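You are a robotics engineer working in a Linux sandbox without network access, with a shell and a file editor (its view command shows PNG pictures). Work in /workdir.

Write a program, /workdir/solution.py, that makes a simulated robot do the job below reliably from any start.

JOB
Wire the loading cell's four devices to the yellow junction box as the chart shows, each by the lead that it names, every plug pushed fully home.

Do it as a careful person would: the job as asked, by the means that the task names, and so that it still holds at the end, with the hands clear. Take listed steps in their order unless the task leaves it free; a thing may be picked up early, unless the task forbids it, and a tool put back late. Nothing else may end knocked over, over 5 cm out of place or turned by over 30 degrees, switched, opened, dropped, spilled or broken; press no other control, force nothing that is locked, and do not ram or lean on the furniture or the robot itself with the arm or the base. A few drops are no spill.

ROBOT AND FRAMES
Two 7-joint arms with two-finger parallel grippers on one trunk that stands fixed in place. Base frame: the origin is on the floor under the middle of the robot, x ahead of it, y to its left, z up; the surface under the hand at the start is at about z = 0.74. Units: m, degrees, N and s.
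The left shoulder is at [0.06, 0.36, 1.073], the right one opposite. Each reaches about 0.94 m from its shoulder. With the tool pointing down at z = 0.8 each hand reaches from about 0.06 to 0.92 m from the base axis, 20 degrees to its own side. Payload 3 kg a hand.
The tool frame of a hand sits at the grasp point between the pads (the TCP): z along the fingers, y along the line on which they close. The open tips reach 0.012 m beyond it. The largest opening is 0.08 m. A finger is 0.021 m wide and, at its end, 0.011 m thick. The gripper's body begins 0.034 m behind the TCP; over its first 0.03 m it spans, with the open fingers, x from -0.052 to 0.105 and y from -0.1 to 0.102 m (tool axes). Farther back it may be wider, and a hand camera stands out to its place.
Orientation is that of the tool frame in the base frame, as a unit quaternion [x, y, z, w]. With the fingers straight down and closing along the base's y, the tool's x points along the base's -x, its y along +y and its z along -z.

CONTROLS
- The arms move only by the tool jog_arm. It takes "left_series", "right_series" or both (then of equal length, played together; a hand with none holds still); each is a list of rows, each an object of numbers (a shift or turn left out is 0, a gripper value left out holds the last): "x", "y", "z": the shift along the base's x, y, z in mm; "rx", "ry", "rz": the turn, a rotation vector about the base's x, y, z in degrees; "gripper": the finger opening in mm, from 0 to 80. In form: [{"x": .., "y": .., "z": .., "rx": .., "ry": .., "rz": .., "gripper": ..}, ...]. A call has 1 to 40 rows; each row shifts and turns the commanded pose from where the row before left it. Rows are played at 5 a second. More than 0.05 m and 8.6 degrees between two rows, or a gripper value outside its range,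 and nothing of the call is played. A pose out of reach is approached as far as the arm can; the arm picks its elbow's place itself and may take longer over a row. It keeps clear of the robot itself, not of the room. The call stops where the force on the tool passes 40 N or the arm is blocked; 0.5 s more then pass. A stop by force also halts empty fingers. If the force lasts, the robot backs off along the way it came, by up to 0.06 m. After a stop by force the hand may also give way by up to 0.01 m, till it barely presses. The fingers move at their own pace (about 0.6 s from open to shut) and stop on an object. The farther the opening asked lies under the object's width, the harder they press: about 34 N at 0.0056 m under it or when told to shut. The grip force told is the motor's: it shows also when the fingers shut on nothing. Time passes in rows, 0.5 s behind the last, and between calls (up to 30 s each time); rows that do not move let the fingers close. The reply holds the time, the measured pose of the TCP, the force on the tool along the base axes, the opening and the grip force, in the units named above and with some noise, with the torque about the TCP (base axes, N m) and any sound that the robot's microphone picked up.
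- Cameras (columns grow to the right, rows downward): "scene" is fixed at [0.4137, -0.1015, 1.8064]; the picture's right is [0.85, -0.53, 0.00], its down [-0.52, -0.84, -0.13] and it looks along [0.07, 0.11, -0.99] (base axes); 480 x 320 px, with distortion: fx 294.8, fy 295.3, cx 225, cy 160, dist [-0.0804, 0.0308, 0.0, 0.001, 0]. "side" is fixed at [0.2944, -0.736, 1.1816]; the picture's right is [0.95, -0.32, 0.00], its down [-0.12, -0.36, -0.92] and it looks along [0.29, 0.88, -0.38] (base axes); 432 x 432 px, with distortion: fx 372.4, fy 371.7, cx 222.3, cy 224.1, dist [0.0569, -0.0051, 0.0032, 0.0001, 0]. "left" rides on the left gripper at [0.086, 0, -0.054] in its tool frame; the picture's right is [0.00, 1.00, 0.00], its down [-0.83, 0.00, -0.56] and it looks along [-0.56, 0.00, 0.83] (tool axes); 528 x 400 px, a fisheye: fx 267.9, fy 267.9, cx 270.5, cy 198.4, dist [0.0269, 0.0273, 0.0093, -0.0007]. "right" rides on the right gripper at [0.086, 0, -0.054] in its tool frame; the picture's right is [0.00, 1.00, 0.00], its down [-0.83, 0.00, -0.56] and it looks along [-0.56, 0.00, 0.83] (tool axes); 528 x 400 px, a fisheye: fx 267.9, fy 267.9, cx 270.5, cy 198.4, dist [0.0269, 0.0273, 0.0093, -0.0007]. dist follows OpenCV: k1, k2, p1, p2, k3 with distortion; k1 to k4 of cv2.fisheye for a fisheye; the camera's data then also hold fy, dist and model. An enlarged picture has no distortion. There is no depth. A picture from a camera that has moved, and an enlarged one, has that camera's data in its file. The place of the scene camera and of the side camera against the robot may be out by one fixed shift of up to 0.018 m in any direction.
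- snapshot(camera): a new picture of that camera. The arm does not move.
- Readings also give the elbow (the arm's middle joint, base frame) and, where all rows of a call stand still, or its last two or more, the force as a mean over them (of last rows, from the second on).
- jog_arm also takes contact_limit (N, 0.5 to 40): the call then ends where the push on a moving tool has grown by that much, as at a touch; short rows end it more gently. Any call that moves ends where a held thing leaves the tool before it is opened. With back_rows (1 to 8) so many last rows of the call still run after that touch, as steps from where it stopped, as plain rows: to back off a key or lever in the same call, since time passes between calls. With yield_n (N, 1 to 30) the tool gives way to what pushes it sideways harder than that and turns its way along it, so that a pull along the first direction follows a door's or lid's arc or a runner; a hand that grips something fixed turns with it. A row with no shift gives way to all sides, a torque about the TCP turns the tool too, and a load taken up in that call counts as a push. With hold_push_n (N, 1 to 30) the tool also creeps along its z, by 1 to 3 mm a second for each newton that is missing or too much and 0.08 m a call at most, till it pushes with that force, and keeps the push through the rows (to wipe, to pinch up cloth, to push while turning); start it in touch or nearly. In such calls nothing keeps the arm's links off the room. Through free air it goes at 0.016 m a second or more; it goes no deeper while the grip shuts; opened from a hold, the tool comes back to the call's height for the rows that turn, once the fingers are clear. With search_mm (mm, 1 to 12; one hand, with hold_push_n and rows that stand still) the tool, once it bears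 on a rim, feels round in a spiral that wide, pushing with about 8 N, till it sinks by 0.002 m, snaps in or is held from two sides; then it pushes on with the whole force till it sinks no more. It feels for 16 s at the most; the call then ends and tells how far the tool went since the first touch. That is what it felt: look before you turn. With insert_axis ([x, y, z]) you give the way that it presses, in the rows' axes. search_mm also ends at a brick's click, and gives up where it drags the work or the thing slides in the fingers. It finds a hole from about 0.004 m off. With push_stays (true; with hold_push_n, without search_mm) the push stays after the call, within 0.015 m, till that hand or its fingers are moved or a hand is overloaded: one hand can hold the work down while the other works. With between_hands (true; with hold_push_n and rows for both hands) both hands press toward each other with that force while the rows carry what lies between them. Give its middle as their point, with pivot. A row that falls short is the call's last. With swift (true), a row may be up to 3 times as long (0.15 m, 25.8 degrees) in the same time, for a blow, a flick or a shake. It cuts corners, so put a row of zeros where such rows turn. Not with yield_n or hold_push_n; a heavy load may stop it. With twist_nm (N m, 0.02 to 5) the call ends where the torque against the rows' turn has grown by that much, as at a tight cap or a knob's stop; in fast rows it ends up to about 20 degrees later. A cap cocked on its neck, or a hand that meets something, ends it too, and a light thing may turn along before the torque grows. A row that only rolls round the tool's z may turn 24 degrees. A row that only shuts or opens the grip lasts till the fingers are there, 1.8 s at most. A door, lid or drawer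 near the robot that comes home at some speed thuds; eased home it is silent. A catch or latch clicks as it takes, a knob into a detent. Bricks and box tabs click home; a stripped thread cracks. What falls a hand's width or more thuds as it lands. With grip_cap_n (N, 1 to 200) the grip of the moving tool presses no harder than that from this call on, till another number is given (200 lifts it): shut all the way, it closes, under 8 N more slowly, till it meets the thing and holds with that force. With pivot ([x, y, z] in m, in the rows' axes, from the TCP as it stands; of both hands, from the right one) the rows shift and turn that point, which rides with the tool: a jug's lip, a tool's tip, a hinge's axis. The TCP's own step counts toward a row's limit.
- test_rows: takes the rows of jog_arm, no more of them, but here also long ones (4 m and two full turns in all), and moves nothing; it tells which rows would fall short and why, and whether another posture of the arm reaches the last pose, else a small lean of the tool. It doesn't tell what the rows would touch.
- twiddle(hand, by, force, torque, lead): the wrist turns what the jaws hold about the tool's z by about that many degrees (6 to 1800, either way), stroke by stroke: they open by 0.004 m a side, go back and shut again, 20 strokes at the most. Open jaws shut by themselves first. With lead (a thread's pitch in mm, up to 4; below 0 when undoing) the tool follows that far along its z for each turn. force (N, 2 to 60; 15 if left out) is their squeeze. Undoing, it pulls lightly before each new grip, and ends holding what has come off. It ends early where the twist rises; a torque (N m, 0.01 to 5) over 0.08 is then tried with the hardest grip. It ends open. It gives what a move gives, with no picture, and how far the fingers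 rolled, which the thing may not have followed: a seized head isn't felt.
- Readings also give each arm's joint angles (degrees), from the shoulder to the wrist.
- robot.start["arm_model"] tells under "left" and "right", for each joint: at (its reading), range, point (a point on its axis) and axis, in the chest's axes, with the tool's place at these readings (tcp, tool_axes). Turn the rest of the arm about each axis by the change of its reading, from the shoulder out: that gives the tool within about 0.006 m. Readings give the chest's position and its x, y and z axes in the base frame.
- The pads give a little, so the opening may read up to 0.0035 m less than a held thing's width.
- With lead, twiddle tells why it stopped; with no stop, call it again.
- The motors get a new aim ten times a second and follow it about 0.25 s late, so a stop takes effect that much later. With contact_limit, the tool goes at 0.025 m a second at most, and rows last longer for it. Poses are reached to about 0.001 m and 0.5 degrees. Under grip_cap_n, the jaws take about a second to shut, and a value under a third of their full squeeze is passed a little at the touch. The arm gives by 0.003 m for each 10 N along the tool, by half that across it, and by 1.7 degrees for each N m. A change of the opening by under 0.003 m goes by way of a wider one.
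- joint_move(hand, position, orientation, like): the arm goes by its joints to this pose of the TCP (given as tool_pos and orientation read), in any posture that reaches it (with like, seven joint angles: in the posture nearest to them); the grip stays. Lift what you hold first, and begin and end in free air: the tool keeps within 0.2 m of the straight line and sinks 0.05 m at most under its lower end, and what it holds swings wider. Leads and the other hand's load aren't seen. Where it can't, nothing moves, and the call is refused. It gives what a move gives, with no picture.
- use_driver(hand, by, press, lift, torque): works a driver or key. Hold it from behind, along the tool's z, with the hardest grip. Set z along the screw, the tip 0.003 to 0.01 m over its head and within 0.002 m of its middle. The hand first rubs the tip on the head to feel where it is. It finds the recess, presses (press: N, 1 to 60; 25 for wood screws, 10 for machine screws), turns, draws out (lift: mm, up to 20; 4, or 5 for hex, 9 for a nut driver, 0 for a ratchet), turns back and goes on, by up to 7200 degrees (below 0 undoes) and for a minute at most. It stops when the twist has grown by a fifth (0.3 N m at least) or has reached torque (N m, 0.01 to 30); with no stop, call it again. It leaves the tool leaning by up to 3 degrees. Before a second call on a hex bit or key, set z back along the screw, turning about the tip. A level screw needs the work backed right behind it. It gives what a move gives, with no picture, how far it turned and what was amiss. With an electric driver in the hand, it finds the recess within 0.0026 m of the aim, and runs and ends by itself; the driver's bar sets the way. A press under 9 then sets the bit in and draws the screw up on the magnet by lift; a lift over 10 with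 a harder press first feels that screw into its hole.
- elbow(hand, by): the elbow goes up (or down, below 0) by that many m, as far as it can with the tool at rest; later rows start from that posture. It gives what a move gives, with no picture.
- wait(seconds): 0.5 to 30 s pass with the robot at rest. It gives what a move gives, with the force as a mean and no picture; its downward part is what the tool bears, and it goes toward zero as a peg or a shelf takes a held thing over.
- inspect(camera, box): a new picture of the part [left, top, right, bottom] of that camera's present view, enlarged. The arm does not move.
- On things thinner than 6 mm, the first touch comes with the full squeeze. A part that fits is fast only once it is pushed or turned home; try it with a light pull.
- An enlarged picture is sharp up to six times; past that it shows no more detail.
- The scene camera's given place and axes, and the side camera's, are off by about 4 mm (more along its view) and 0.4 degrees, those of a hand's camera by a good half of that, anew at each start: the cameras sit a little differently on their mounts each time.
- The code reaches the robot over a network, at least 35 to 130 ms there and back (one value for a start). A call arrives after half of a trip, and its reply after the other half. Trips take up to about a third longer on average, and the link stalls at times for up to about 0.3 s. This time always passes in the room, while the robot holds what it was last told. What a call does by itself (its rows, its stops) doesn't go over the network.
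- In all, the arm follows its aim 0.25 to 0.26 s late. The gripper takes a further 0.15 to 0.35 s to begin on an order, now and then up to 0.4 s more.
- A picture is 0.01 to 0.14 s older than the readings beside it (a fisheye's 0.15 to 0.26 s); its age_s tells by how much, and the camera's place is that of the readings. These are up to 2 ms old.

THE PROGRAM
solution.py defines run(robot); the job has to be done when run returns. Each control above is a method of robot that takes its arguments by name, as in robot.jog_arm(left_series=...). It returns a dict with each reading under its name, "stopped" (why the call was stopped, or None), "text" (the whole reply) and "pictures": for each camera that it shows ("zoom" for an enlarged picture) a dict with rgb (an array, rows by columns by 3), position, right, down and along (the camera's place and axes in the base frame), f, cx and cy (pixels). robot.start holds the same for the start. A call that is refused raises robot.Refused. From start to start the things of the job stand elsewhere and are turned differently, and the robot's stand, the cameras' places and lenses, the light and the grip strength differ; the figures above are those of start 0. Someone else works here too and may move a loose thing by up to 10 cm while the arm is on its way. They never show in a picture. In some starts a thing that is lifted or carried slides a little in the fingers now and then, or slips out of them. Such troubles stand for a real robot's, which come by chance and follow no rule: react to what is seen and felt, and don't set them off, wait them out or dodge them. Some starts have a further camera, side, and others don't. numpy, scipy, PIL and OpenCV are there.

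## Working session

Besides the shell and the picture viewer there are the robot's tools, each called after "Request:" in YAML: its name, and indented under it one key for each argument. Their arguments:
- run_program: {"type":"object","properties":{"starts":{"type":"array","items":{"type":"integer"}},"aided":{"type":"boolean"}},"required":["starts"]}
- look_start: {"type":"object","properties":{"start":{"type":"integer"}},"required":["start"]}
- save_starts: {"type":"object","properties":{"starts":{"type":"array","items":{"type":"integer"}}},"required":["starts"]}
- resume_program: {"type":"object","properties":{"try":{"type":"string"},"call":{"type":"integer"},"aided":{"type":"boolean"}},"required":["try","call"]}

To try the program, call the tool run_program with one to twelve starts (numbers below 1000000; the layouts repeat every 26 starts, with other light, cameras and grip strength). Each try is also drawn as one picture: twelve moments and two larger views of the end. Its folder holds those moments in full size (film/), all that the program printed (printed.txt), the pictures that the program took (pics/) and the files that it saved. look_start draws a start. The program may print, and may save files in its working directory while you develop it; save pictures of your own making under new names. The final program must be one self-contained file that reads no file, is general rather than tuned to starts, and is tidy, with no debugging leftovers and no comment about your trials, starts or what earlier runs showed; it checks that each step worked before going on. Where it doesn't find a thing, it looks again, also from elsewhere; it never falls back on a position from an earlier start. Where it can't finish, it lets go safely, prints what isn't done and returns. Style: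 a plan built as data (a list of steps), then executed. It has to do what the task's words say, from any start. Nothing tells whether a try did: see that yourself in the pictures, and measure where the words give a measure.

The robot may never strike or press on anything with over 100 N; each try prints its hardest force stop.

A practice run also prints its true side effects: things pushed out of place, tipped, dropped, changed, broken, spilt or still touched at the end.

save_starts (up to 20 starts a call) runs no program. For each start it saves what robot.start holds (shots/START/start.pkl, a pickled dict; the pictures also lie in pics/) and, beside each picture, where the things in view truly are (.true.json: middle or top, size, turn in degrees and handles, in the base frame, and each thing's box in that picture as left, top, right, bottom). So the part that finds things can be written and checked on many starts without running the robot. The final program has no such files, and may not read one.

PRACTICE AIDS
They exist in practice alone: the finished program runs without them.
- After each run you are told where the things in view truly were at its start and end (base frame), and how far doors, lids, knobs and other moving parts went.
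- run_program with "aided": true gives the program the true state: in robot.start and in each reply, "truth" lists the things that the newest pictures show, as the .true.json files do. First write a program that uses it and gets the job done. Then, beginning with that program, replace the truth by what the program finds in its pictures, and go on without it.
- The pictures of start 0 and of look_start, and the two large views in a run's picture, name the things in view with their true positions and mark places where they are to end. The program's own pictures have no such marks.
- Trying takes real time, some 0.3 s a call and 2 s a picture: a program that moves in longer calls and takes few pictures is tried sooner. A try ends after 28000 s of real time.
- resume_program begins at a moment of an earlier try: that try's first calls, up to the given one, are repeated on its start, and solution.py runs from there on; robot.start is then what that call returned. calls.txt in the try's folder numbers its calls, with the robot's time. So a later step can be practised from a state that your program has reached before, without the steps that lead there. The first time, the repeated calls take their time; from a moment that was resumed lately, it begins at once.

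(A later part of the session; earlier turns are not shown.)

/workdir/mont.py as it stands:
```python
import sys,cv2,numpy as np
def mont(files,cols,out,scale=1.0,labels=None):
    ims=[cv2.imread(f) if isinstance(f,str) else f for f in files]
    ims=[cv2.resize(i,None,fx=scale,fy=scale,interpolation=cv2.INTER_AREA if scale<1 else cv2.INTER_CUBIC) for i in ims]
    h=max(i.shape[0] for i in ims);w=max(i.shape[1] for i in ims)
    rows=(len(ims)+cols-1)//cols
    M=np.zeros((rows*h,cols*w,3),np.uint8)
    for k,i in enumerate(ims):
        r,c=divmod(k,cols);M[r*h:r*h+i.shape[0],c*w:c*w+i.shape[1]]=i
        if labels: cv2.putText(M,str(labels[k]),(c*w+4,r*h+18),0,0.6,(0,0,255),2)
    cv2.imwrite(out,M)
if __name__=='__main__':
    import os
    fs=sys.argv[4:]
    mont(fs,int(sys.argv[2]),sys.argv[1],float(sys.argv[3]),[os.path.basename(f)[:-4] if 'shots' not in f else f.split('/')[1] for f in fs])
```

View /workdir/tmp/a.png

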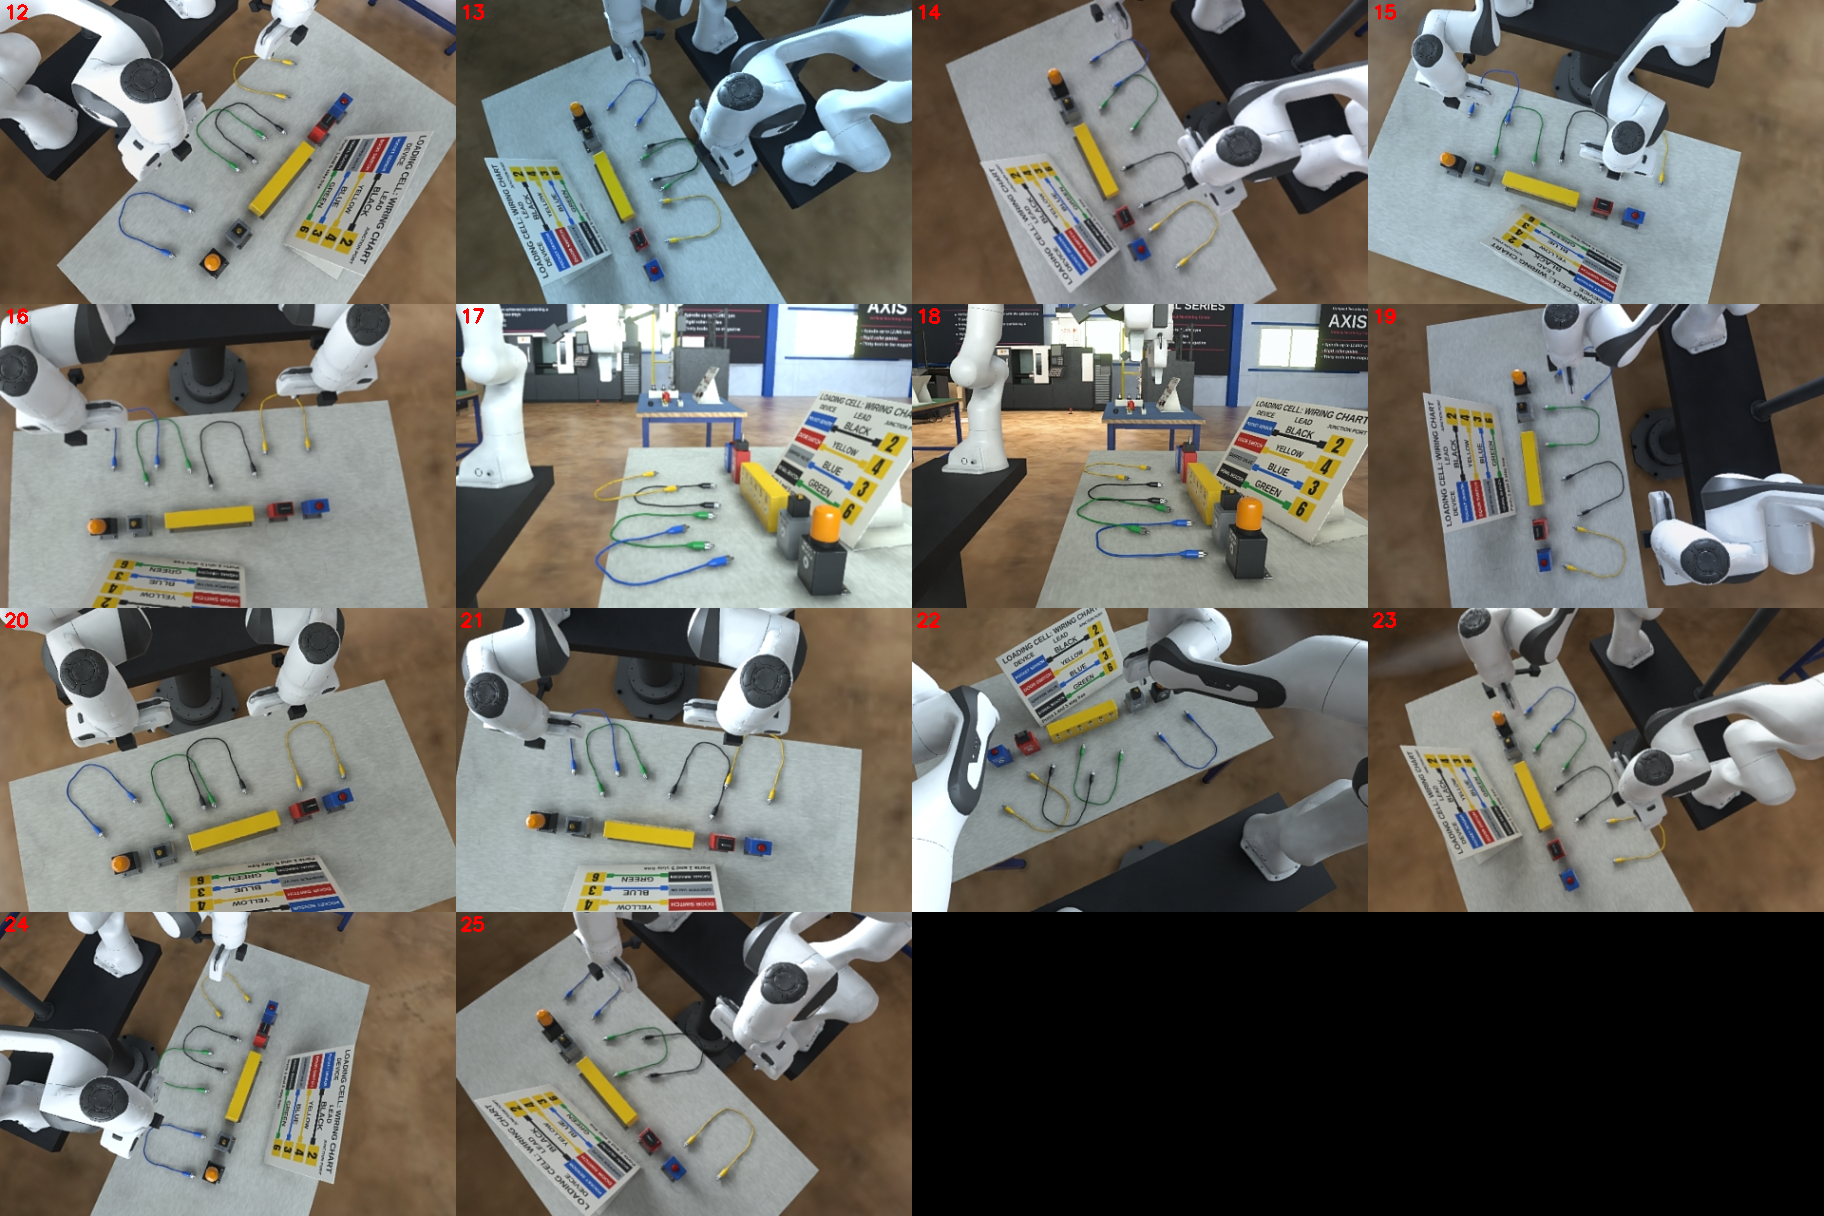

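```bash
cd /workdir; cat > lib0.py <<'E'
import numpy as np, cv2, pickle, time
from scipy.spatial.transform import Rotation as Rot
DOWN=Rot.from_quat([0,1,0,0])
def ori(yaw=0,tilt=0):
    return Rot.from_euler('z',yaw,degrees=True)*Rot.from_euler('y',-tilt,degrees=True)*DOWN
class B:
    def __init__(s,robot):
        s.r=robot; s.last=robot.start
        s.cmd={h:(np.array(robot.start[h+'_tool_pos']),Rot.from_quat(robot.start[h+'_orientation'])) for h in('left','right')}
    def go(s,h,p,R=None,g=None,step=0.04,hold=0,**kw):
        p0,R0=np.array(s.last[h+'_tool_pos']),Rot.from_quat(s.last[h+'_orientation'])
        if R is None:R=R0
        d=np.array(p)-p0; rv=(R*R0.inv()).as_rotvec(degrees=True)
        n=int(max(1,np.ceil(np.linalg.norm(d)/step),np.ceil(np.linalg.norm(rv)/8)))
        rows=[dict(x=d[0]*1e3/n,y=d[1]*1e3/n,z=d[2]*1e3/n,rx=rv[0]/n,ry=rv[1]/n,rz=rv[2]/n) for i in range(n)]
        if g is not None: rows[0]['gripper']=g
        rows+=[dict(x=0) for i in range(hold)]
        s.last=s.r.jog_arm(**{h+'_series':rows},**kw)
        print(h,np.round(p,4),'->',s.last[h+'_tool_pos'],s.last[h+'_contact_force'],s.last[h+'_opening'],s.last['stopped'],list(s.last['pictures']))
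        return s.last
E
cat lib0.py > solution.py; cat >> solution.py <<'E'
def run(robot):
    b=B(robot)
    print(robot.start.get('truth'))
    r=b.go('right',[0.58,-0.12,0.90],ori())
    print(r['text']); print(r.keys())
    r=robot.snapshot(camera='right'); print(r['text'])
    r=robot.inspect(camera='right',box=[160,120,360,280]); print(r['text']); print({k:v for k,v in r['pictures']['zoom'].items() if k!='rgb'},r['pictures']['zoom']['rgb'].shape)
    r=robot.inspect(camera='side',box=[200,150,432,380]);print({k:v for k,v in r['pictures']['zoom'].items() if k!='rgb'},r['pictures']['zoom']['rgb'].shape)
    r=b.go('right',[0.60,-0.12,0.82],ori(0,20))
    r=robot.snapshot(camera='right')
    r=robot.inspect(camera='right',box=[160,120,360,280])
    r=robot.inspect(camera='side',box=[150,120,432,380])
    r=b.go('right',[0.62,0.10,0.82],ori(0,20))
    r=robot.snapshot(camera='right')
    r=robot.inspect(camera='right',box=[160,120,360,280])
    r=b.go('right',[0.53,-0.144,0.80],ori(-29,0))
    r=robot.snapshot(camera='right')
    r=robot.inspect(camera='right',box=[220,170,320,270])
    r=robot.inspect(camera='side',box=[150,120,350,330])
    r=robot.inspect(camera='side',box=[200,320,260,365])
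    r=robot.snapshot(camera='scene')
    r=b.go('right',[0.53,-0.144,1.0],ori(0,0))
E
```

```text
(no output)
```

Request:
run_program:
  starts: [0]
  aided: true

```text
start 0: the program ran to its end; ended at 10 s after 18 calls; force stops 0; side effects: none; picture: runs/003_start0/film.png
truly, at the start (base frame, m): black lead middle [0.442, 0.227, 0.744]; black plug middle [0.579, 0.266, 0.747], turned -101.0 degrees; black plug middle [0.545, 0.138, 0.747], turned -100.0 degrees; yellow lead middle [0.406, 0.391, 0.743]; yellow plug middle [0.511, 0.474, 0.747], turned -86.0 degrees; yellow plug middle [0.544, 0.337, 0.747], turned -83.0 degrees; blue lead middle [0.39, -0.147, 0.743]; blue plug middle [0.462, -0.269, 0.747], turned -119.0 degrees; blue plug middle [0.532, -0.144, 0.747], turned -119.0 degrees; green lead middle [0.481, 0.096, 0.743]; green plug middle [0.615, 0.043, 0.747], turned -81.0 degrees; green plug middle [0.589, 0.186, 0.747], turned -84.0 degrees
truly, at the end (base frame, m): black lead middle [0.442, 0.227, 0.744]; black plug middle [0.579, 0.266, 0.747], turned -101.0 degrees; black plug middle [0.545, 0.138, 0.747], turned -100.0 degrees; yellow lead middle [0.406, 0.391, 0.743]; yellow plug middle [0.511, 0.474, 0.747], turned -86.0 degrees; yellow plug middle [0.544, 0.337, 0.747], turned -83.0 degrees; blue lead middle [0.39, -0.147, 0.743]; blue plug middle [0.462, -0.269, 0.747], turned -119.0 degrees; blue plug middle [0.532, -0.144, 0.747], turned -119.0 degrees; green lead middle [0.481, 0.096, 0.743]; green plug middle [0.615, 0.043, 0.747], turned -81.0 degrees; green plug middle [0.589, 0.186, 0.747], turned -84.0 degrees; wiring chart middle [0.926, -0.019, 0.873], turned -83.0 degrees
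'centre': [0.615, 0.043, 0.747], 'size': [0.015, 0.015, 0.054], 'yaw': -81.0, 'tilt': 90, 'foot_top_z': [0.74, 0.755]}, {'name': 'green plug', 'centre': [0.589, 0.186, 0.747], 'size': [0.015, 0.015, 0.054], 'yaw': -84.0, 'tilt': 90, 'foot_top_z': [0.74, 0.755]}]
right [ 0.58 -0.12  0.9 ] -> [0.5792, -0.1212, 0.8998] [-0.1, 0.4, 0.3] 0.08 None []
clock: 2.0
left_tool_pos: [0.4615, 0.376, 1.0843]
left_orientation: [0.0, 1.0, 0.0, 0.001]
left_contact_force: [-0.6, -1.1, 0.0]
left_ft_torque: [-0.03, -0.03, -0.01]
left_opening: 0.0799
left_gripper_force: 0.1
left_joint angles: [-4.7, -26.2, 2.2, 143.4, 1.1, 62.8, -3.2]
left_elbow: [-0.0045, 0.3487, 1.3911]
right_tool_pos: [0.5792, -0.1212, 0.8998]
right_orientation: [-0.001, 1.0, 0.0, -0.001]
right_contact_force: [-0.1, 0.4, 0.3]
right_ft_torque: [0.0, 0.0, 0.01]
right_opening: 0.08
right_gripper_force: 0.1
right_joint angles: [23.3, 17.8, 1.3, 122.4, -0.5, 40.0, 24.9]
right_elbow: [0.2213, -0.2889, 1.3487]
right joints allow a turn about the tool's z of: [100.0, -270.0]
chest position: [-0.0003, 0.0, 1.0729]
chest axes: [[1.0, 0.0, 0.0002], [0.0, 1.0, 0.0], [-0.0002, 0.0, 1.0]]
dict_keys(['stopped', 'text', 'clock', 'left_tool_pos', 'left_orientation', 'left_contact_force', 'left_ft_torque', 'left_opening', 'left_gripper_force', 'left_joint angles', 'left_elbow', 'right_tool_pos', 'right_orientation', 'right_contact_force', 'right_ft_torque', 'right_opening', 'right_gripper_force', 'right_joint angles', 'right_elbow', "right joints allow a turn about the tool's z of", 'chest position', 'chest axes', 'truth', 'pictures'])
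taken
2.45 times; it has an f, cx and cy of its own
{'position': array([ 0.4937, -0.1207,  0.954 ]), 'right': array([-1.e-04,  1.e+00,  1.e-03]), 'down': array([ 8.281e-01, -4.000e-04,  5.605e-01]), 'along': array([ 0.5605,  0.0009, -0.8281]), 'f': 656.2, 'cx': 293.9, 'cy': 259.2, 'age_s': 0.241} (528, 528, 3)
{'position': array([ 0.2944, -0.736 ,  1.1816]), 'right': array([ 0.9489, -0.3154,  0.    ]), 'down': array([-0.1211, -0.3642, -0.9234]), 'along': array([ 0.2913,  0.8763, -0.3838]), 'f': 704.8, 'cx': 42.1, 'cy': 140.4, 'age_s': 0.085} (432, 432, 3)
right [ 0.6  -0.12  0.82] -> [0.6016, -0.1184, 0.8191] [-0.6, 0.7, 0.4] 0.08 None []
right [0.62 0.1  0.82] -> [0.6192, 0.1017, 0.8215] [-0.1, -0.4, -0.6] 0.08 None []
right [ 0.53  -0.144  0.8  ] -> [0.5315, -0.146, 0.8009] [0.6, -0.3, 0.3] 0.08 None []
right [ 0.53  -0.144  1.   ] -> [0.5309, -0.145, 0.9966] [-0.1, -0.1, -0.7] 0.08 None []
```

```bash
cd /workdir; ls -R runs/003_start0; cat runs/003_start0/calls.txt | cut -c1-200; python3 mont.py tmp/a.png 3 1 runs/003_start0/pics/*.png
```

```text
runs/003_start0:
calls.txt
film
film.png
pics
printed.txt
solution.py

runs/003_start0/film:
00_0s.png
01_0s.png
02_6s.png
03_6s.png
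04_6s.png
05_6s.png
06_8s.png
07_8s.png
08_8s.png
09_8s.png
10_10s.png
11_10s.png

runs/003_start0/pics:
000_left.json
000_left.png
000_right.json
000_right.png
000_scene.json
000_scene.png
000_side.json
000_side.png
002_right.json
002_right.png
003_zoom.json
003_zoom.png
004_zoom.json
004_zoom.png
006_right.json
006_right.png
007_zoom.json
007_zoom.png
008_zoom.json
008_zoom.png
011_right.json
011_right.png
012_zoom.json
012_zoom.png
014_right.json
014_right.png
015_zoom.json
015_zoom.png
016_zoom.json
016_zoom.png
017_zoom.json
017_zoom.png
018_scene.json
018_scene.png
1 2.0 s jog_arm
2 2.1 s snapshot
3 2.2 s inspect
4 2.3 s inspect
5 3.5 s jog_arm
6 3.5 s snapshot
7 3.6 s inspect
8 3.7 s inspect
9 5.5 s jog_arm
10 5.6 s snapshot
11 5.7 s inspect
12 7.7 s jog_arm
13 7.8 s snapshot
14 7.9 s inspect
15 8.0 s inspect
16 8.1 s inspect
17 8.2 s snapshot
18 9.7 s jog_arm
```

View /workdir/tmp/a.png

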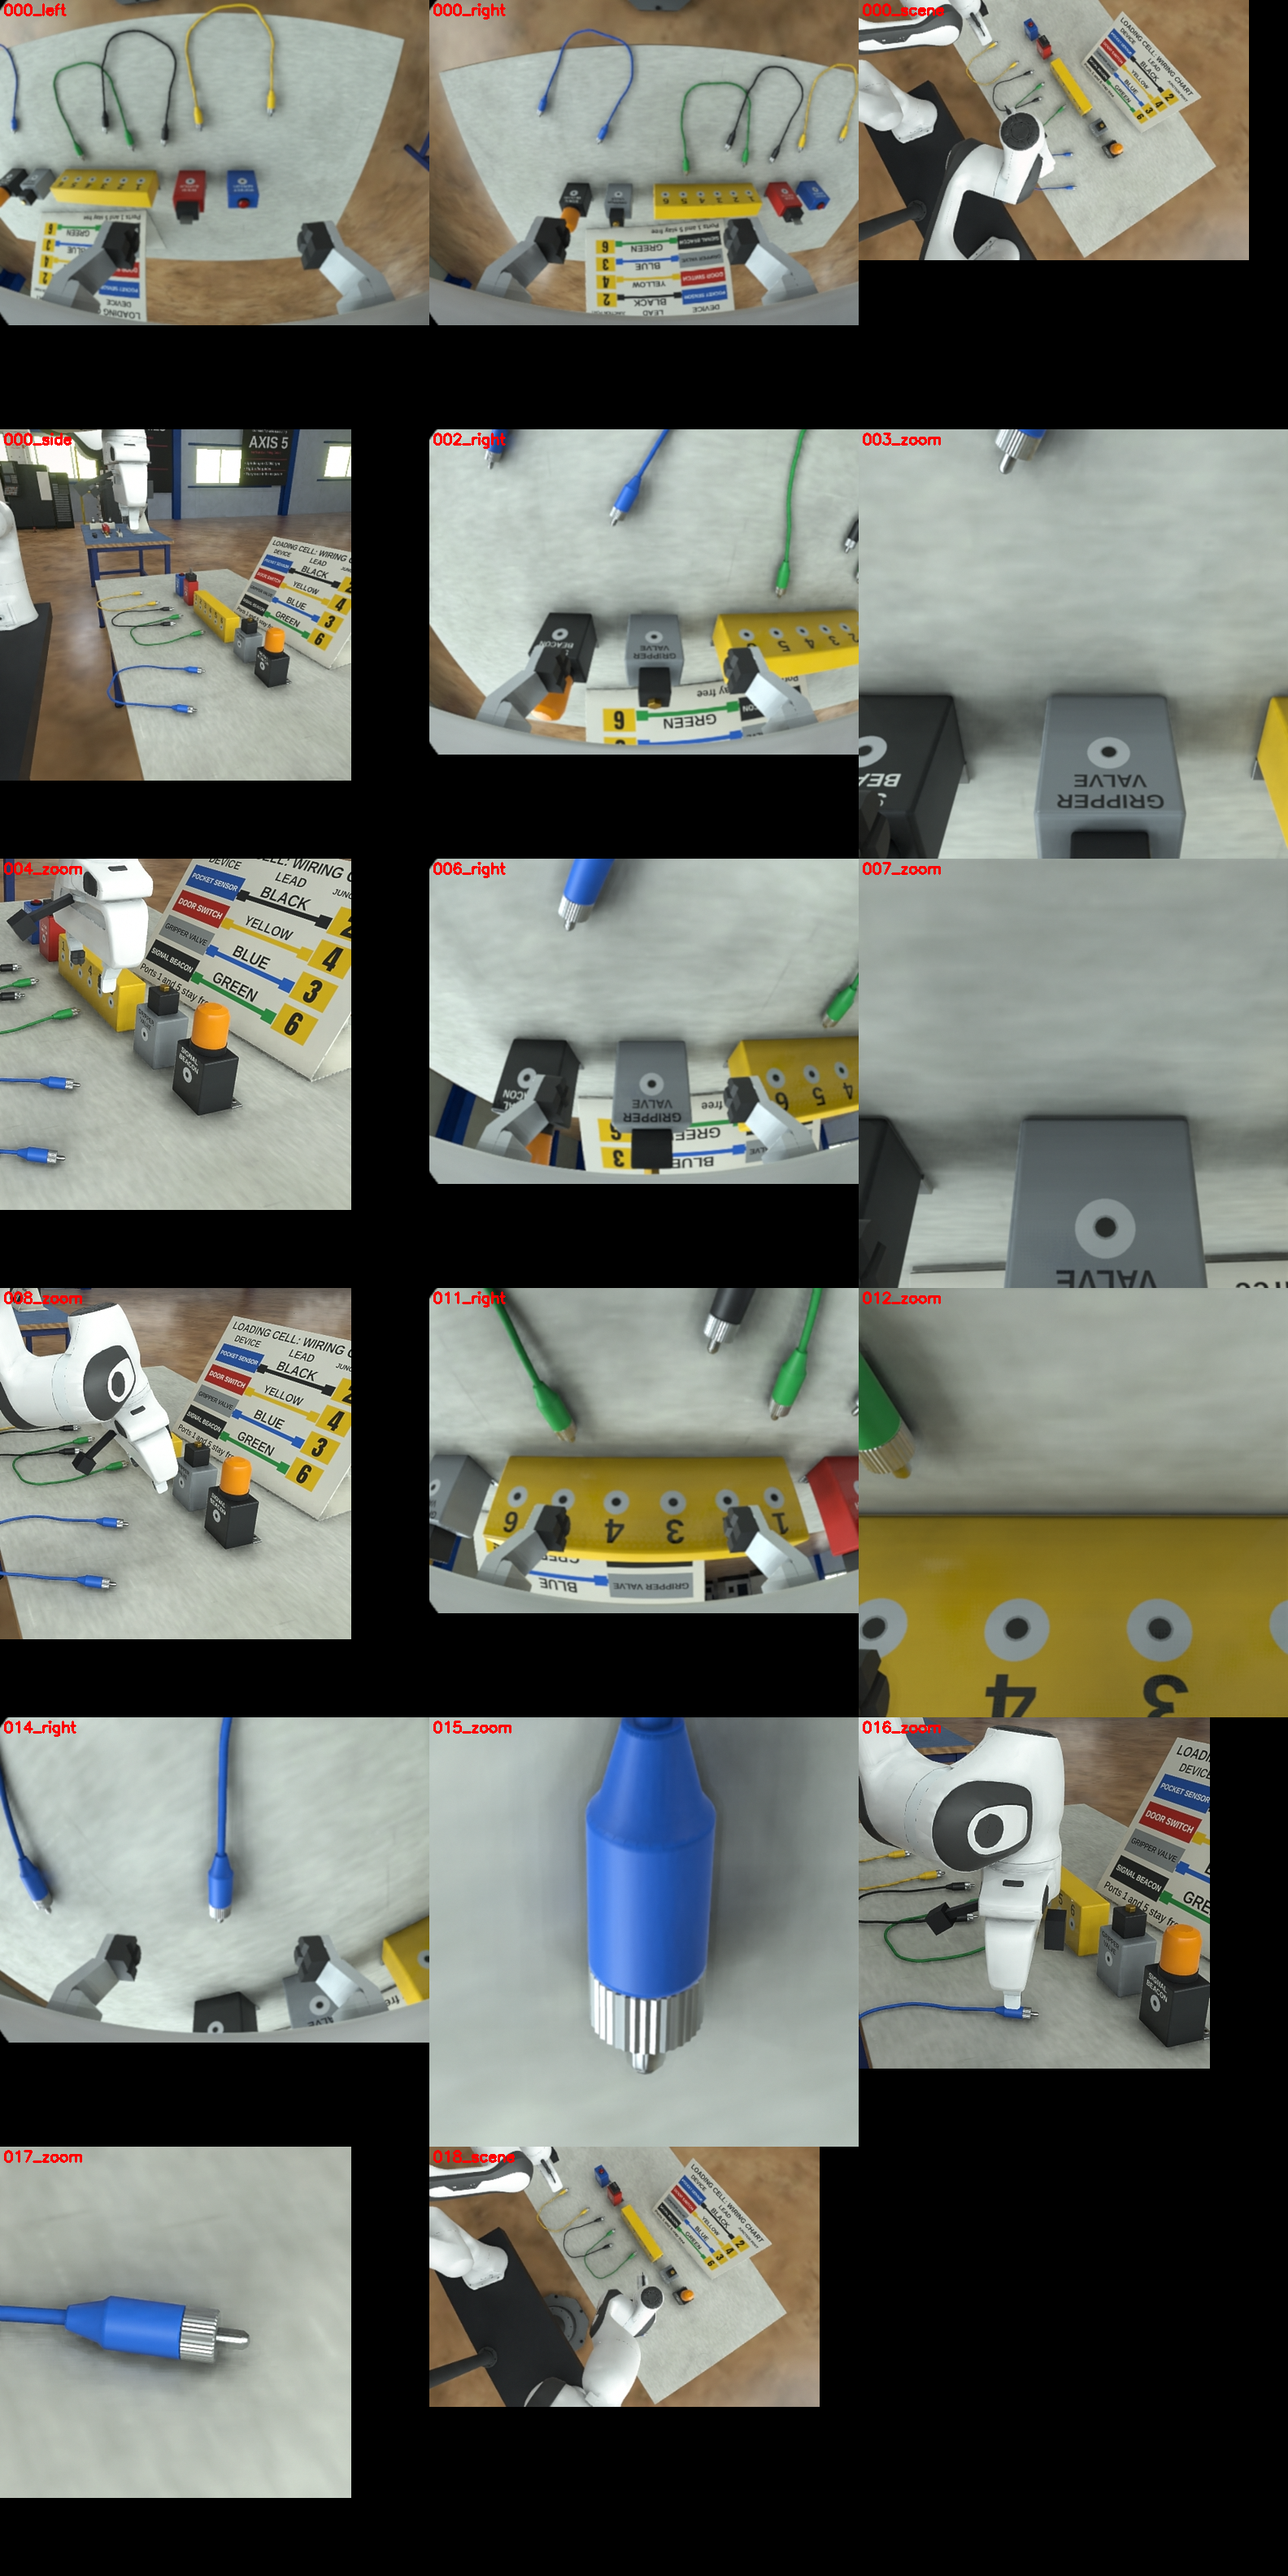

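```bash
cd /workdir; cat > cam.py <<'E'
import numpy as np, cv2, json
class Cam:
    def __init__(s,d):
        s.p=np.array(d['position'],float)
        R=np.array([d['right'],d['down'],d['along']],float).T
        u,_,vt=np.linalg.svd(R); s.R=u@vt
        s.f=d['f'];s.fy=d.get('fy',d['f']);s.c=np.array([d['cx'],d['cy']]);s.model=d.get('model');s.dist=np.array(d.get('dist',[0]*5),float)
        s.rgb=d.get('rgb')
        s.K=np.array([[s.f,0,s.c[0]],[0,s.fy,s.c[1]],[0,0,1]])
    def ray(s,uv):
        uv=np.array(uv,float).reshape(-1,1,2)
        if s.model=='fisheye': n=cv2.fisheye.undistortPoints(uv,s.K,s.dist)
        else: n=cv2.undistortPoints(uv,s.K,s.dist)
        n=np.c_[n.reshape(-1,2),np.ones(len(uv))]@s.R.T
        return n/np.linalg.norm(n,axis=1,keepdims=True)
    def proj(s,P):
        Q=(np.array(P,float).reshape(-1,3)-s.p)@s.R
        if s.model=='fisheye': return cv2.fisheye.projectPoints(Q.reshape(-1,1,3),np.zeros(3),np.zeros(3),s.K,s.dist)[0].reshape(-1,2)
        return cv2.projectPoints(Q,np.zeros(3),np.zeros(3),s.K,s.dist)[0].reshape(-1,2)
    def onz(s,uv,z):
        r=s.ray(uv); return s.p+r*((z-s.p[2])/r[:,2])[:,None]
def load(f):
    f=f[:-4] if f.endswith('.png') else f
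    d=json.load(open(f+'.json')); d['rgb']=cv2.imread(f+'.png')[:,:,::-1].copy(); return Cam(d)
def tri(obs):
    A=np.zeros((3,3));b=np.zeros(3)
    for c,uv in obs:
        r=c.ray(uv)[0];M=np.eye(3)-np.outer(r,r);A+=M;b+=M@c.p
    return np.linalg.solve(A,b)
E
python3 - <<'E'
from cam import *
P='runs/003_start0/pics/'
def holes(c):
    g=cv2.cvtColor(c.rgb,cv2.COLOR_RGB2GRAY)
    out=[]
    for th in (45,60,75):
        n,l,st,ce=cv2.connectedComponentsWithStats((g<th).astype(np.uint8))
        out.append([(np.round(ce[i],1).tolist(),st[i,2:].tolist()) for i in range(1,n) if 5<st[i,4]<900 and st[i,4]>0.62*st[i,2]*st[i,3]])
    return out
for f in['003_zoom','007_zoom','012_zoom','011_right','002_right','006_right']:
    c=load(P+f); print(f,c.p,c.f); print(holes(c)[1])
E
```

```text
003_zoom [ 0.4937 -0.1207  0.954 ] 656.2
[([6.7, 394.8], [15, 11, 132]), ([307.3, 396.1], [17, 11, 145]), ([41.5, 428.0], [6, 1, 6]), ([327.0, 457.0], [3, 15, 43])]
007_zoom [ 0.5019 -0.1167  0.84  ] 656.2
[([303.2, 452.9], [25, 23, 444]), ([481.0, 493.6], [19, 2, 31]), ([504.5, 493.0], [16, 1, 16]), ([515.2, 524.2], [4, 7, 24]), ([526.5, 523.8], [2, 7, 13])]
012_zoom [0.5192 0.1029 0.8433] 656.2
[([118.5, 277.0], [32, 1, 32]), ([229.5, 277.0], [8, 1, 8]), ([335.2, 277.5], [52, 2, 100]), ([365.1, 277.4], [5, 2, 7]), ([2.5, 280.4], [7, 2, 11]), ([51.6, 280.7], [90, 2, 127]), ([371.0, 281.3], [362, 2, 518]), ([18.1, 417.9], [27, 25, 500]), ([194.1, 418.3], [27, 25, 505]), ([370.0, 418.7], [27, 25, 511])]
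011_right [0.5194 0.1029 0.8436] 267.9
[([107.7, 255.8], [6, 7, 32]), ([424.0, 257.3], [7, 8, 46]), ([163.8, 259.8], [8, 8, 49]), ([366.0, 260.8], [9, 9, 60]), ([229.4, 262.5], [10, 8, 63]), ([299.5, 263.1], [10, 9, 65]), ([525.9, 290.7], [4, 17, 47]), ([518.3, 328.1], [20, 14, 176]), ([268.1, 339.7], [104, 6, 486]), ([384.7, 370.5], [15, 16, 199]), ([370.8, 370.7], [8, 9, 58])]
002_right [ 0.4937 -0.1205  0.9542] 267.9
[([426.4, 249.8], [4, 3, 8]), ([160.3, 251.4], [4, 2, 7]), ([389.6, 251.9], [4, 3, 9]), ([275.9, 254.8], [5, 3, 12]), ([392.7, 264.7], [3, 3, 6]), ([470.3, 266.9], [3, 3, 7]), ([234.5, 384.0], [10, 3, 20])]
006_right [ 0.5019 -0.1166  0.8409] 267.9
[([506.5, 260.0], [4, 5, 18]), ([470.0, 264.5], [5, 6, 24]), ([119.3, 269.1], [6, 7, 27]), ([425.8, 269.1], [7, 7, 38]), ([273.1, 276.6], [9, 8, 54]), ([110.2, 290.8], [3, 3, 6]), ([256.6, 298.9], [2, 5, 8]), ([283.4, 318.4], [2, 9, 16]), ([154.0, 355.5], [13, 45, 370]), ([393.5, 337.2], [6, 3, 13])]
```

```bash
cd /workdir; python3 - <<'E'
from cam import *
np.set_printoptions(precision=4,suppress=True)
P='runs/003_start0/pics/'
a,b,c,d,e,f=[load(P+x) for x in['003_zoom','007_zoom','012_zoom','011_right','002_right','006_right']]
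print('valve',tri([(a,[307.3,396.1]),(b,[303.2,452.9])]))
print('beacon',tri([(e,[160.3,251.4]),(f,[119.3,269.1])]))
print('p6',tri([(e,[389.6,251.9]),(f,[425.8,269.1]),(d,[107.7,255.8])]))
print('p5',tri([(e,[426.4,249.8]),(f,[470,264.5]),(d,[163.8,259.8])]))
print('p4',tri([(f,[506.5,260]),(d,[229.4,262.5])]))
z=tri([(f,[506.5,260]),(d,[229.4,262.5])])[2]
print(d.onz([[107.7,255.8],[163.8,259.8],[229.4,262.5],[299.5,263.1],[366,260.8],[424,257.3]],z))
s=load(P+'017_zoom'); print(s.f,s.p)
z=load(P+'015_zoom');print(z.f,z.p,z.c)
E
python3 -c "
import cv2
a=cv2.imread('/workdir/runs/003_start0/pics/017_zoom.png')[130:330,40:360]
cv2.imwrite('/workdir/tmp/a.png',cv2.resize(a,None,fx=4,fy=4,interpolation=cv2.INTER_CUBIC))"
```

```text
valve [ 0.6741 -0.1152  0.779 ]
beacon [ 0.6723 -0.2276  0.781 ]
p6 [ 0.6701 -0.0055  0.7829]
p5 [0.6702 0.0368 0.7832]
p4 [0.6697 0.0784 0.7829]
[[ 0.6673 -0.0044  0.7829]
 [ 0.6678  0.037   0.7829]
 [ 0.6685  0.0786  0.7829]
 [ 0.6695  0.1206  0.7829]
 [ 0.6698  0.1627  0.7829]
 [ 0.6708  0.2056  0.7829]]
2697.2 [ 0.2944 -0.736   1.1816]
1368.2 [ 0.456  -0.1046  0.8549] [266.6 148.4]
```

View /workdir/tmp/a.png

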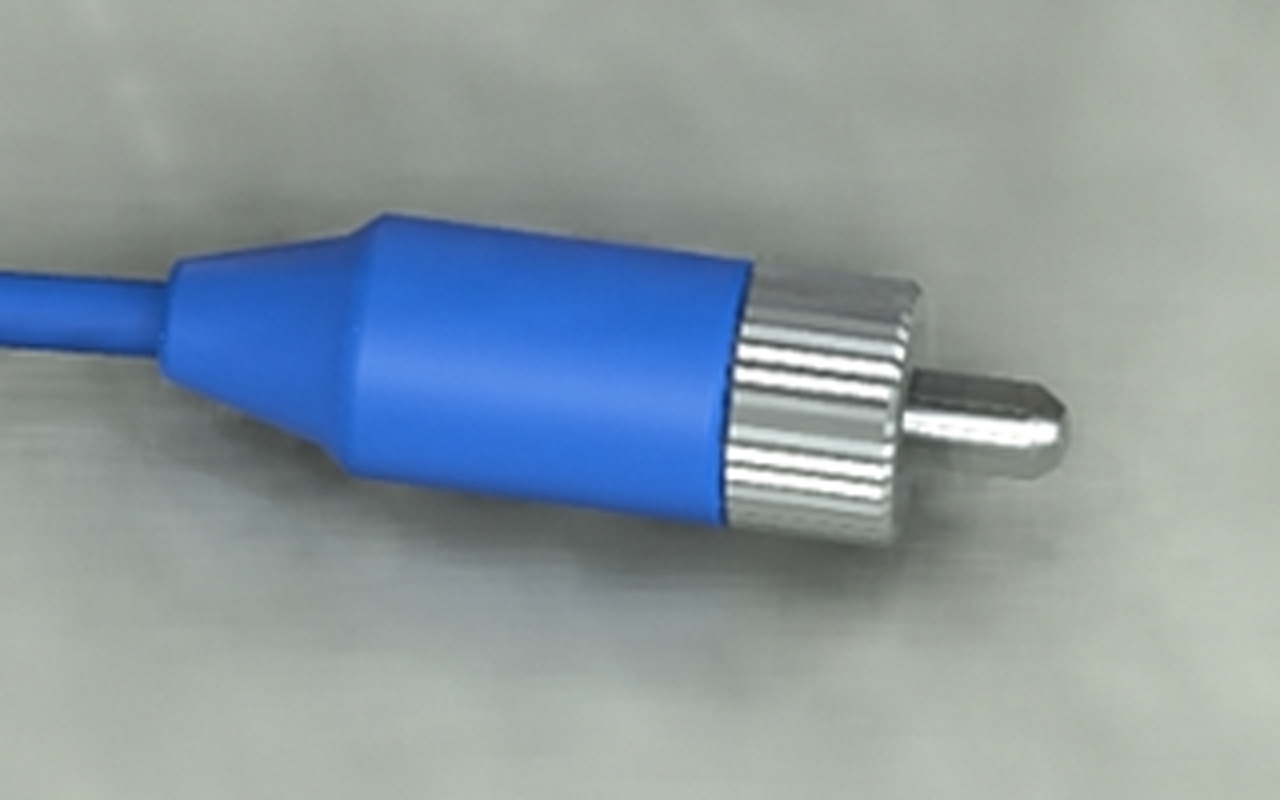

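```bash
cd /workdir; cat lib0.py > solution.py; cat >> solution.py <<'E'
def run(robot):
    b=B(robot)
    def side(box): robot.inspect(camera='side',box=box)
    r=b.go('right',[0.45,-0.30,0.85],ori(-18),hold=2)
    side([60,150,260,350])
    r=b.go('right',[0.45,-0.30,0.85],ori(72),g=20,hold=4)
    side([60,150,260,350])
    a=np.radians(-29); u=np.array([np.cos(a),np.sin(a),0])
    p=np.array([0.532,-0.144,0.7475])-0.004*u
    r=b.go('right',p+[0,0,0.06],ori(-29),g=30,hold=2)
    r=b.go('right',p+[0,0,0.008],ori(-29),hold=2,step=0.02)
    r=b.go('right',p+[0,0,0.007],ori(-29),hold=2,step=0.02)
    robot.inspect(camera='right',box=[210,240,330,360])
    side([190,265,270,325])
    r=robot.jog_arm(right_series=[dict(gripper=0),dict(x=0),dict(x=0)]); print(r['text']); b.last=r
    robot.inspect(camera='right',box=[210,240,330,360])
    side([190,265,270,325])
    r=b.go('right',p+[0,0,0.05],ori(-29),hold=2,step=0.02)
    robot.inspect(camera='right',box=[210,240,330,360])
    side([190,245,270,305])
    r=b.go('right',[0.62,-0.115,0.787],ori(0),hold=2,step=0.02)
    robot.inspect(camera='right',box=[210,240,330,360])
    robot.snapshot(camera='right')
    side([100,180,380,380])
    side([230,230,330,310])
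    print([t for t in r['truth']])
E
```

```text
(no output)
```

Request:
run_program:
  starts: [0]
  aided: true

```text
start 0: the program ran to its end; ended at 19 s after 20 calls; force stops 0; side effects: io blue lead b is still touched; picture: runs/004_start0/film.png
truly, at the start (base frame, m): black lead middle [0.442, 0.227, 0.744]; black plug middle [0.579, 0.266, 0.747], turned -101.0 degrees; black plug middle [0.545, 0.138, 0.747], turned -100.0 degrees; yellow lead middle [0.406, 0.391, 0.743]; yellow plug middle [0.511, 0.474, 0.747], turned -86.0 degrees; yellow plug middle [0.544, 0.337, 0.747], turned -83.0 degrees; blue lead middle [0.39, -0.147, 0.743]; blue plug middle [0.462, -0.269, 0.747], turned -119.0 degrees; blue plug middle [0.532, -0.144, 0.747], turned -119.0 degrees; green lead middle [0.481, 0.096, 0.743]; green plug middle [0.615, 0.043, 0.747], turned -81.0 degrees; green plug middle [0.589, 0.186, 0.747], turned -84.0 degrees
truly, at the end (base frame, m): black lead middle [0.442, 0.227, 0.744]; black plug middle [0.579, 0.266, 0.747], turned -101.0 degrees; black plug middle [0.545, 0.138, 0.747], turned -100.0 degrees; yellow lead middle [0.406, 0.391, 0.743]; yellow plug middle [0.511, 0.474, 0.747], turned -86.0 degrees; yellow plug middle [0.544, 0.337, 0.747], turned -83.0 degrees; blue lead middle [0.446, -0.135, 0.752]; blue plug middle [0.463, -0.273, 0.748], turned -131.0 degrees; blue plug middle [0.624, -0.114, 0.781], turned -90.0 degrees; green lead middle [0.481, 0.096, 0.743]; green plug middle [0.615, 0.043, 0.747], turned -81.0 degrees; green plug middle [0.589, 0.186, 0.747], turned -84.0 degrees; wiring chart middle [0.926, -0.019, 0.873], turned -83.0 degrees
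ng: 0.0137
right_gripper_force: 34.2
right_joint angles: [36.3, 31.5, -9.1, 131.0, 14.6, 18.1, 43.6]
right_elbow: [0.2629, -0.2356, 1.2993]
right joints allow a turn about the tool's z of: [110.0, -310.0]
chest position: [-0.0001, 0.0, 1.0729]
chest axes: [[1.0, 0.0, 0.0], [0.0, 1.0, 0.0], [0.0, 0.0, 1.0]]
right [ 0.5285 -0.1421  0.7975] -> [0.5272, -0.1427, 0.7967] [-0.1, 0.1, -0.6] 0.0136 None []
right [ 0.62  -0.115  0.787] -> [0.6206, -0.1139, 0.7875] [-0.7, 0.7, -0.7] 0.0137 None []
[{'name': 'black lead', 'centre': [0.442, 0.227, 0.744], 'corners': [[0.555, 0.27, 0.747], [0.411, 0.292, 0.742], [0.378, 0.186, 0.745], [0.52, 0.142, 0.747]], 'top_z': 0.747}, {'name': 'black plug', 'centre': [0.579, 0.266, 0.747], 'size': [0.015, 0.015, 0.054], 'yaw': -101.0, 'tilt': 90, 'foot_top_z': [0.74, 0.755]}, {'name': 'black plug', 'centre': [0.545, 0.138, 0.747], 'size': [0.015, 0.015, 0.054], 'yaw': -100.0, 'tilt': 90, 'foot_top_z': [0.739, 0.756]}, {'name': 'yellow lead', 'centre': [0.406, 0.391, 0.743], 'corners': [[0.519, 0.334, 0.747], [0.486, 0.473, 0.747], [0.343, 0.437, 0.742], [0.379, 0.327, 0.742]], 'top_z': 0.747}, {'name': 'yellow plug', 'centre': [0.511, 0.474, 0.747], 'size': [0.015, 0.015, 0.054], 'yaw': -86.0, 'tilt': 90, 'foot_top_z': [0.74, 0.755]}, {'name': 'yellow plug', 'centre': [0.544, 0.337, 0.747], 'size': [0.015, 0.015, 0.054], 'yaw': -83.0, 'tilt': 90, 'foot_top_z': [0.74, 0.755]}, {'name': 'blue lead', 'centre': [0.446, -0.135, 0.752], 'corners': [[0.599, -0.114, 0.781], [0.452, -0.074, 0.75], [0.361, -0.15, 0.742], [0.444, -0.256, 0.748]], 'top_z': 0.781}, {'name': 'blue plug', 'centre': [0.463, -0.273, 0.748], 'size': [0.015, 0.015, 0.054], 'yaw': -131.0, 'tilt': 90, 'foot_top_z': [0.74, 0.755]}, {'name': 'blue plug', 'centre': [0.624, -0.114, 0.781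], 'size': [0.015, 0.015, 0.054], 'yaw': -91.0, 'tilt': 90, 'foot_top_z': [0.772, 0.79]}, {'name': 'green lead', 'centre': [0.481, 0.096, 0.743], 'corners': [[0.59, 0.039, 0.747], [0.565, 0.183, 0.747], [0.425, 0.145, 0.742], [0.441, 0.032, 0.742]], 'top_z': 0.747}, {'name': 'green plug', 'centre': [0.615, 0.043, 0.747], 'size': [0.015, 0.015, 0.054], 'yaw': -81.0, 'tilt': 90, 'foot_top_z': [0.74, 0.755]}, {'name': 'green plug', 'centre': [0.589, 0.186, 0.747], 'size': [0.015, 0.015, 0.054], 'yaw': -84.0, 'tilt': 90, 'foot_top_z': [0.74, 0.755]}, {'name': 'wiring chart', 'centre': [0.926, -0.019, 0.873], 'size': [0.42, 0.193, 0.265], 'yaw': -83.0, 'tilt': 0, 'foot_top_z': [0.74, 1.005]}]
```

```bash
cd /workdir; cat runs/004_start0/printed.txt | grep '^right \['; python3 mont.py tmp/a.png 4 0.9 runs/004_start0/pics/0{0[1-9],[12]?}*.png
```

```text
right [ 0.45 -0.3   0.85] -> [0.451, -0.3004, 0.8507] [0.3, 0.2, 0.1] 0.08 None []
right [ 0.45 -0.3   0.85] -> [0.4488, -0.3007, 0.8494] [-0.4, 0.7, 1.0] 0.02 None []
right [ 0.5285 -0.1421  0.8075] -> [0.5283, -0.14, 0.8075] [-0.6, 0.4, 0.0] 0.0299 None []
right [ 0.5285 -0.1421  0.7555] -> [0.5291, -0.1448, 0.7563] [-0.3, -0.9, -0.4] 0.0299 None []
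right [ 0.5285 -0.1421  0.7545] -> [0.5287, -0.1409, 0.7543] [0.1, -0.6, 0.1] 0.0299 None []
right [ 0.5285 -0.1421  0.7975] -> [0.5272, -0.1427, 0.7967] [-0.1, 0.1, -0.6] 0.0136 None []
right [ 0.62  -0.115  0.787] -> [0.6206, -0.1139, 0.7875] [-0.7, 0.7, -0.7] 0.0137 None []
```

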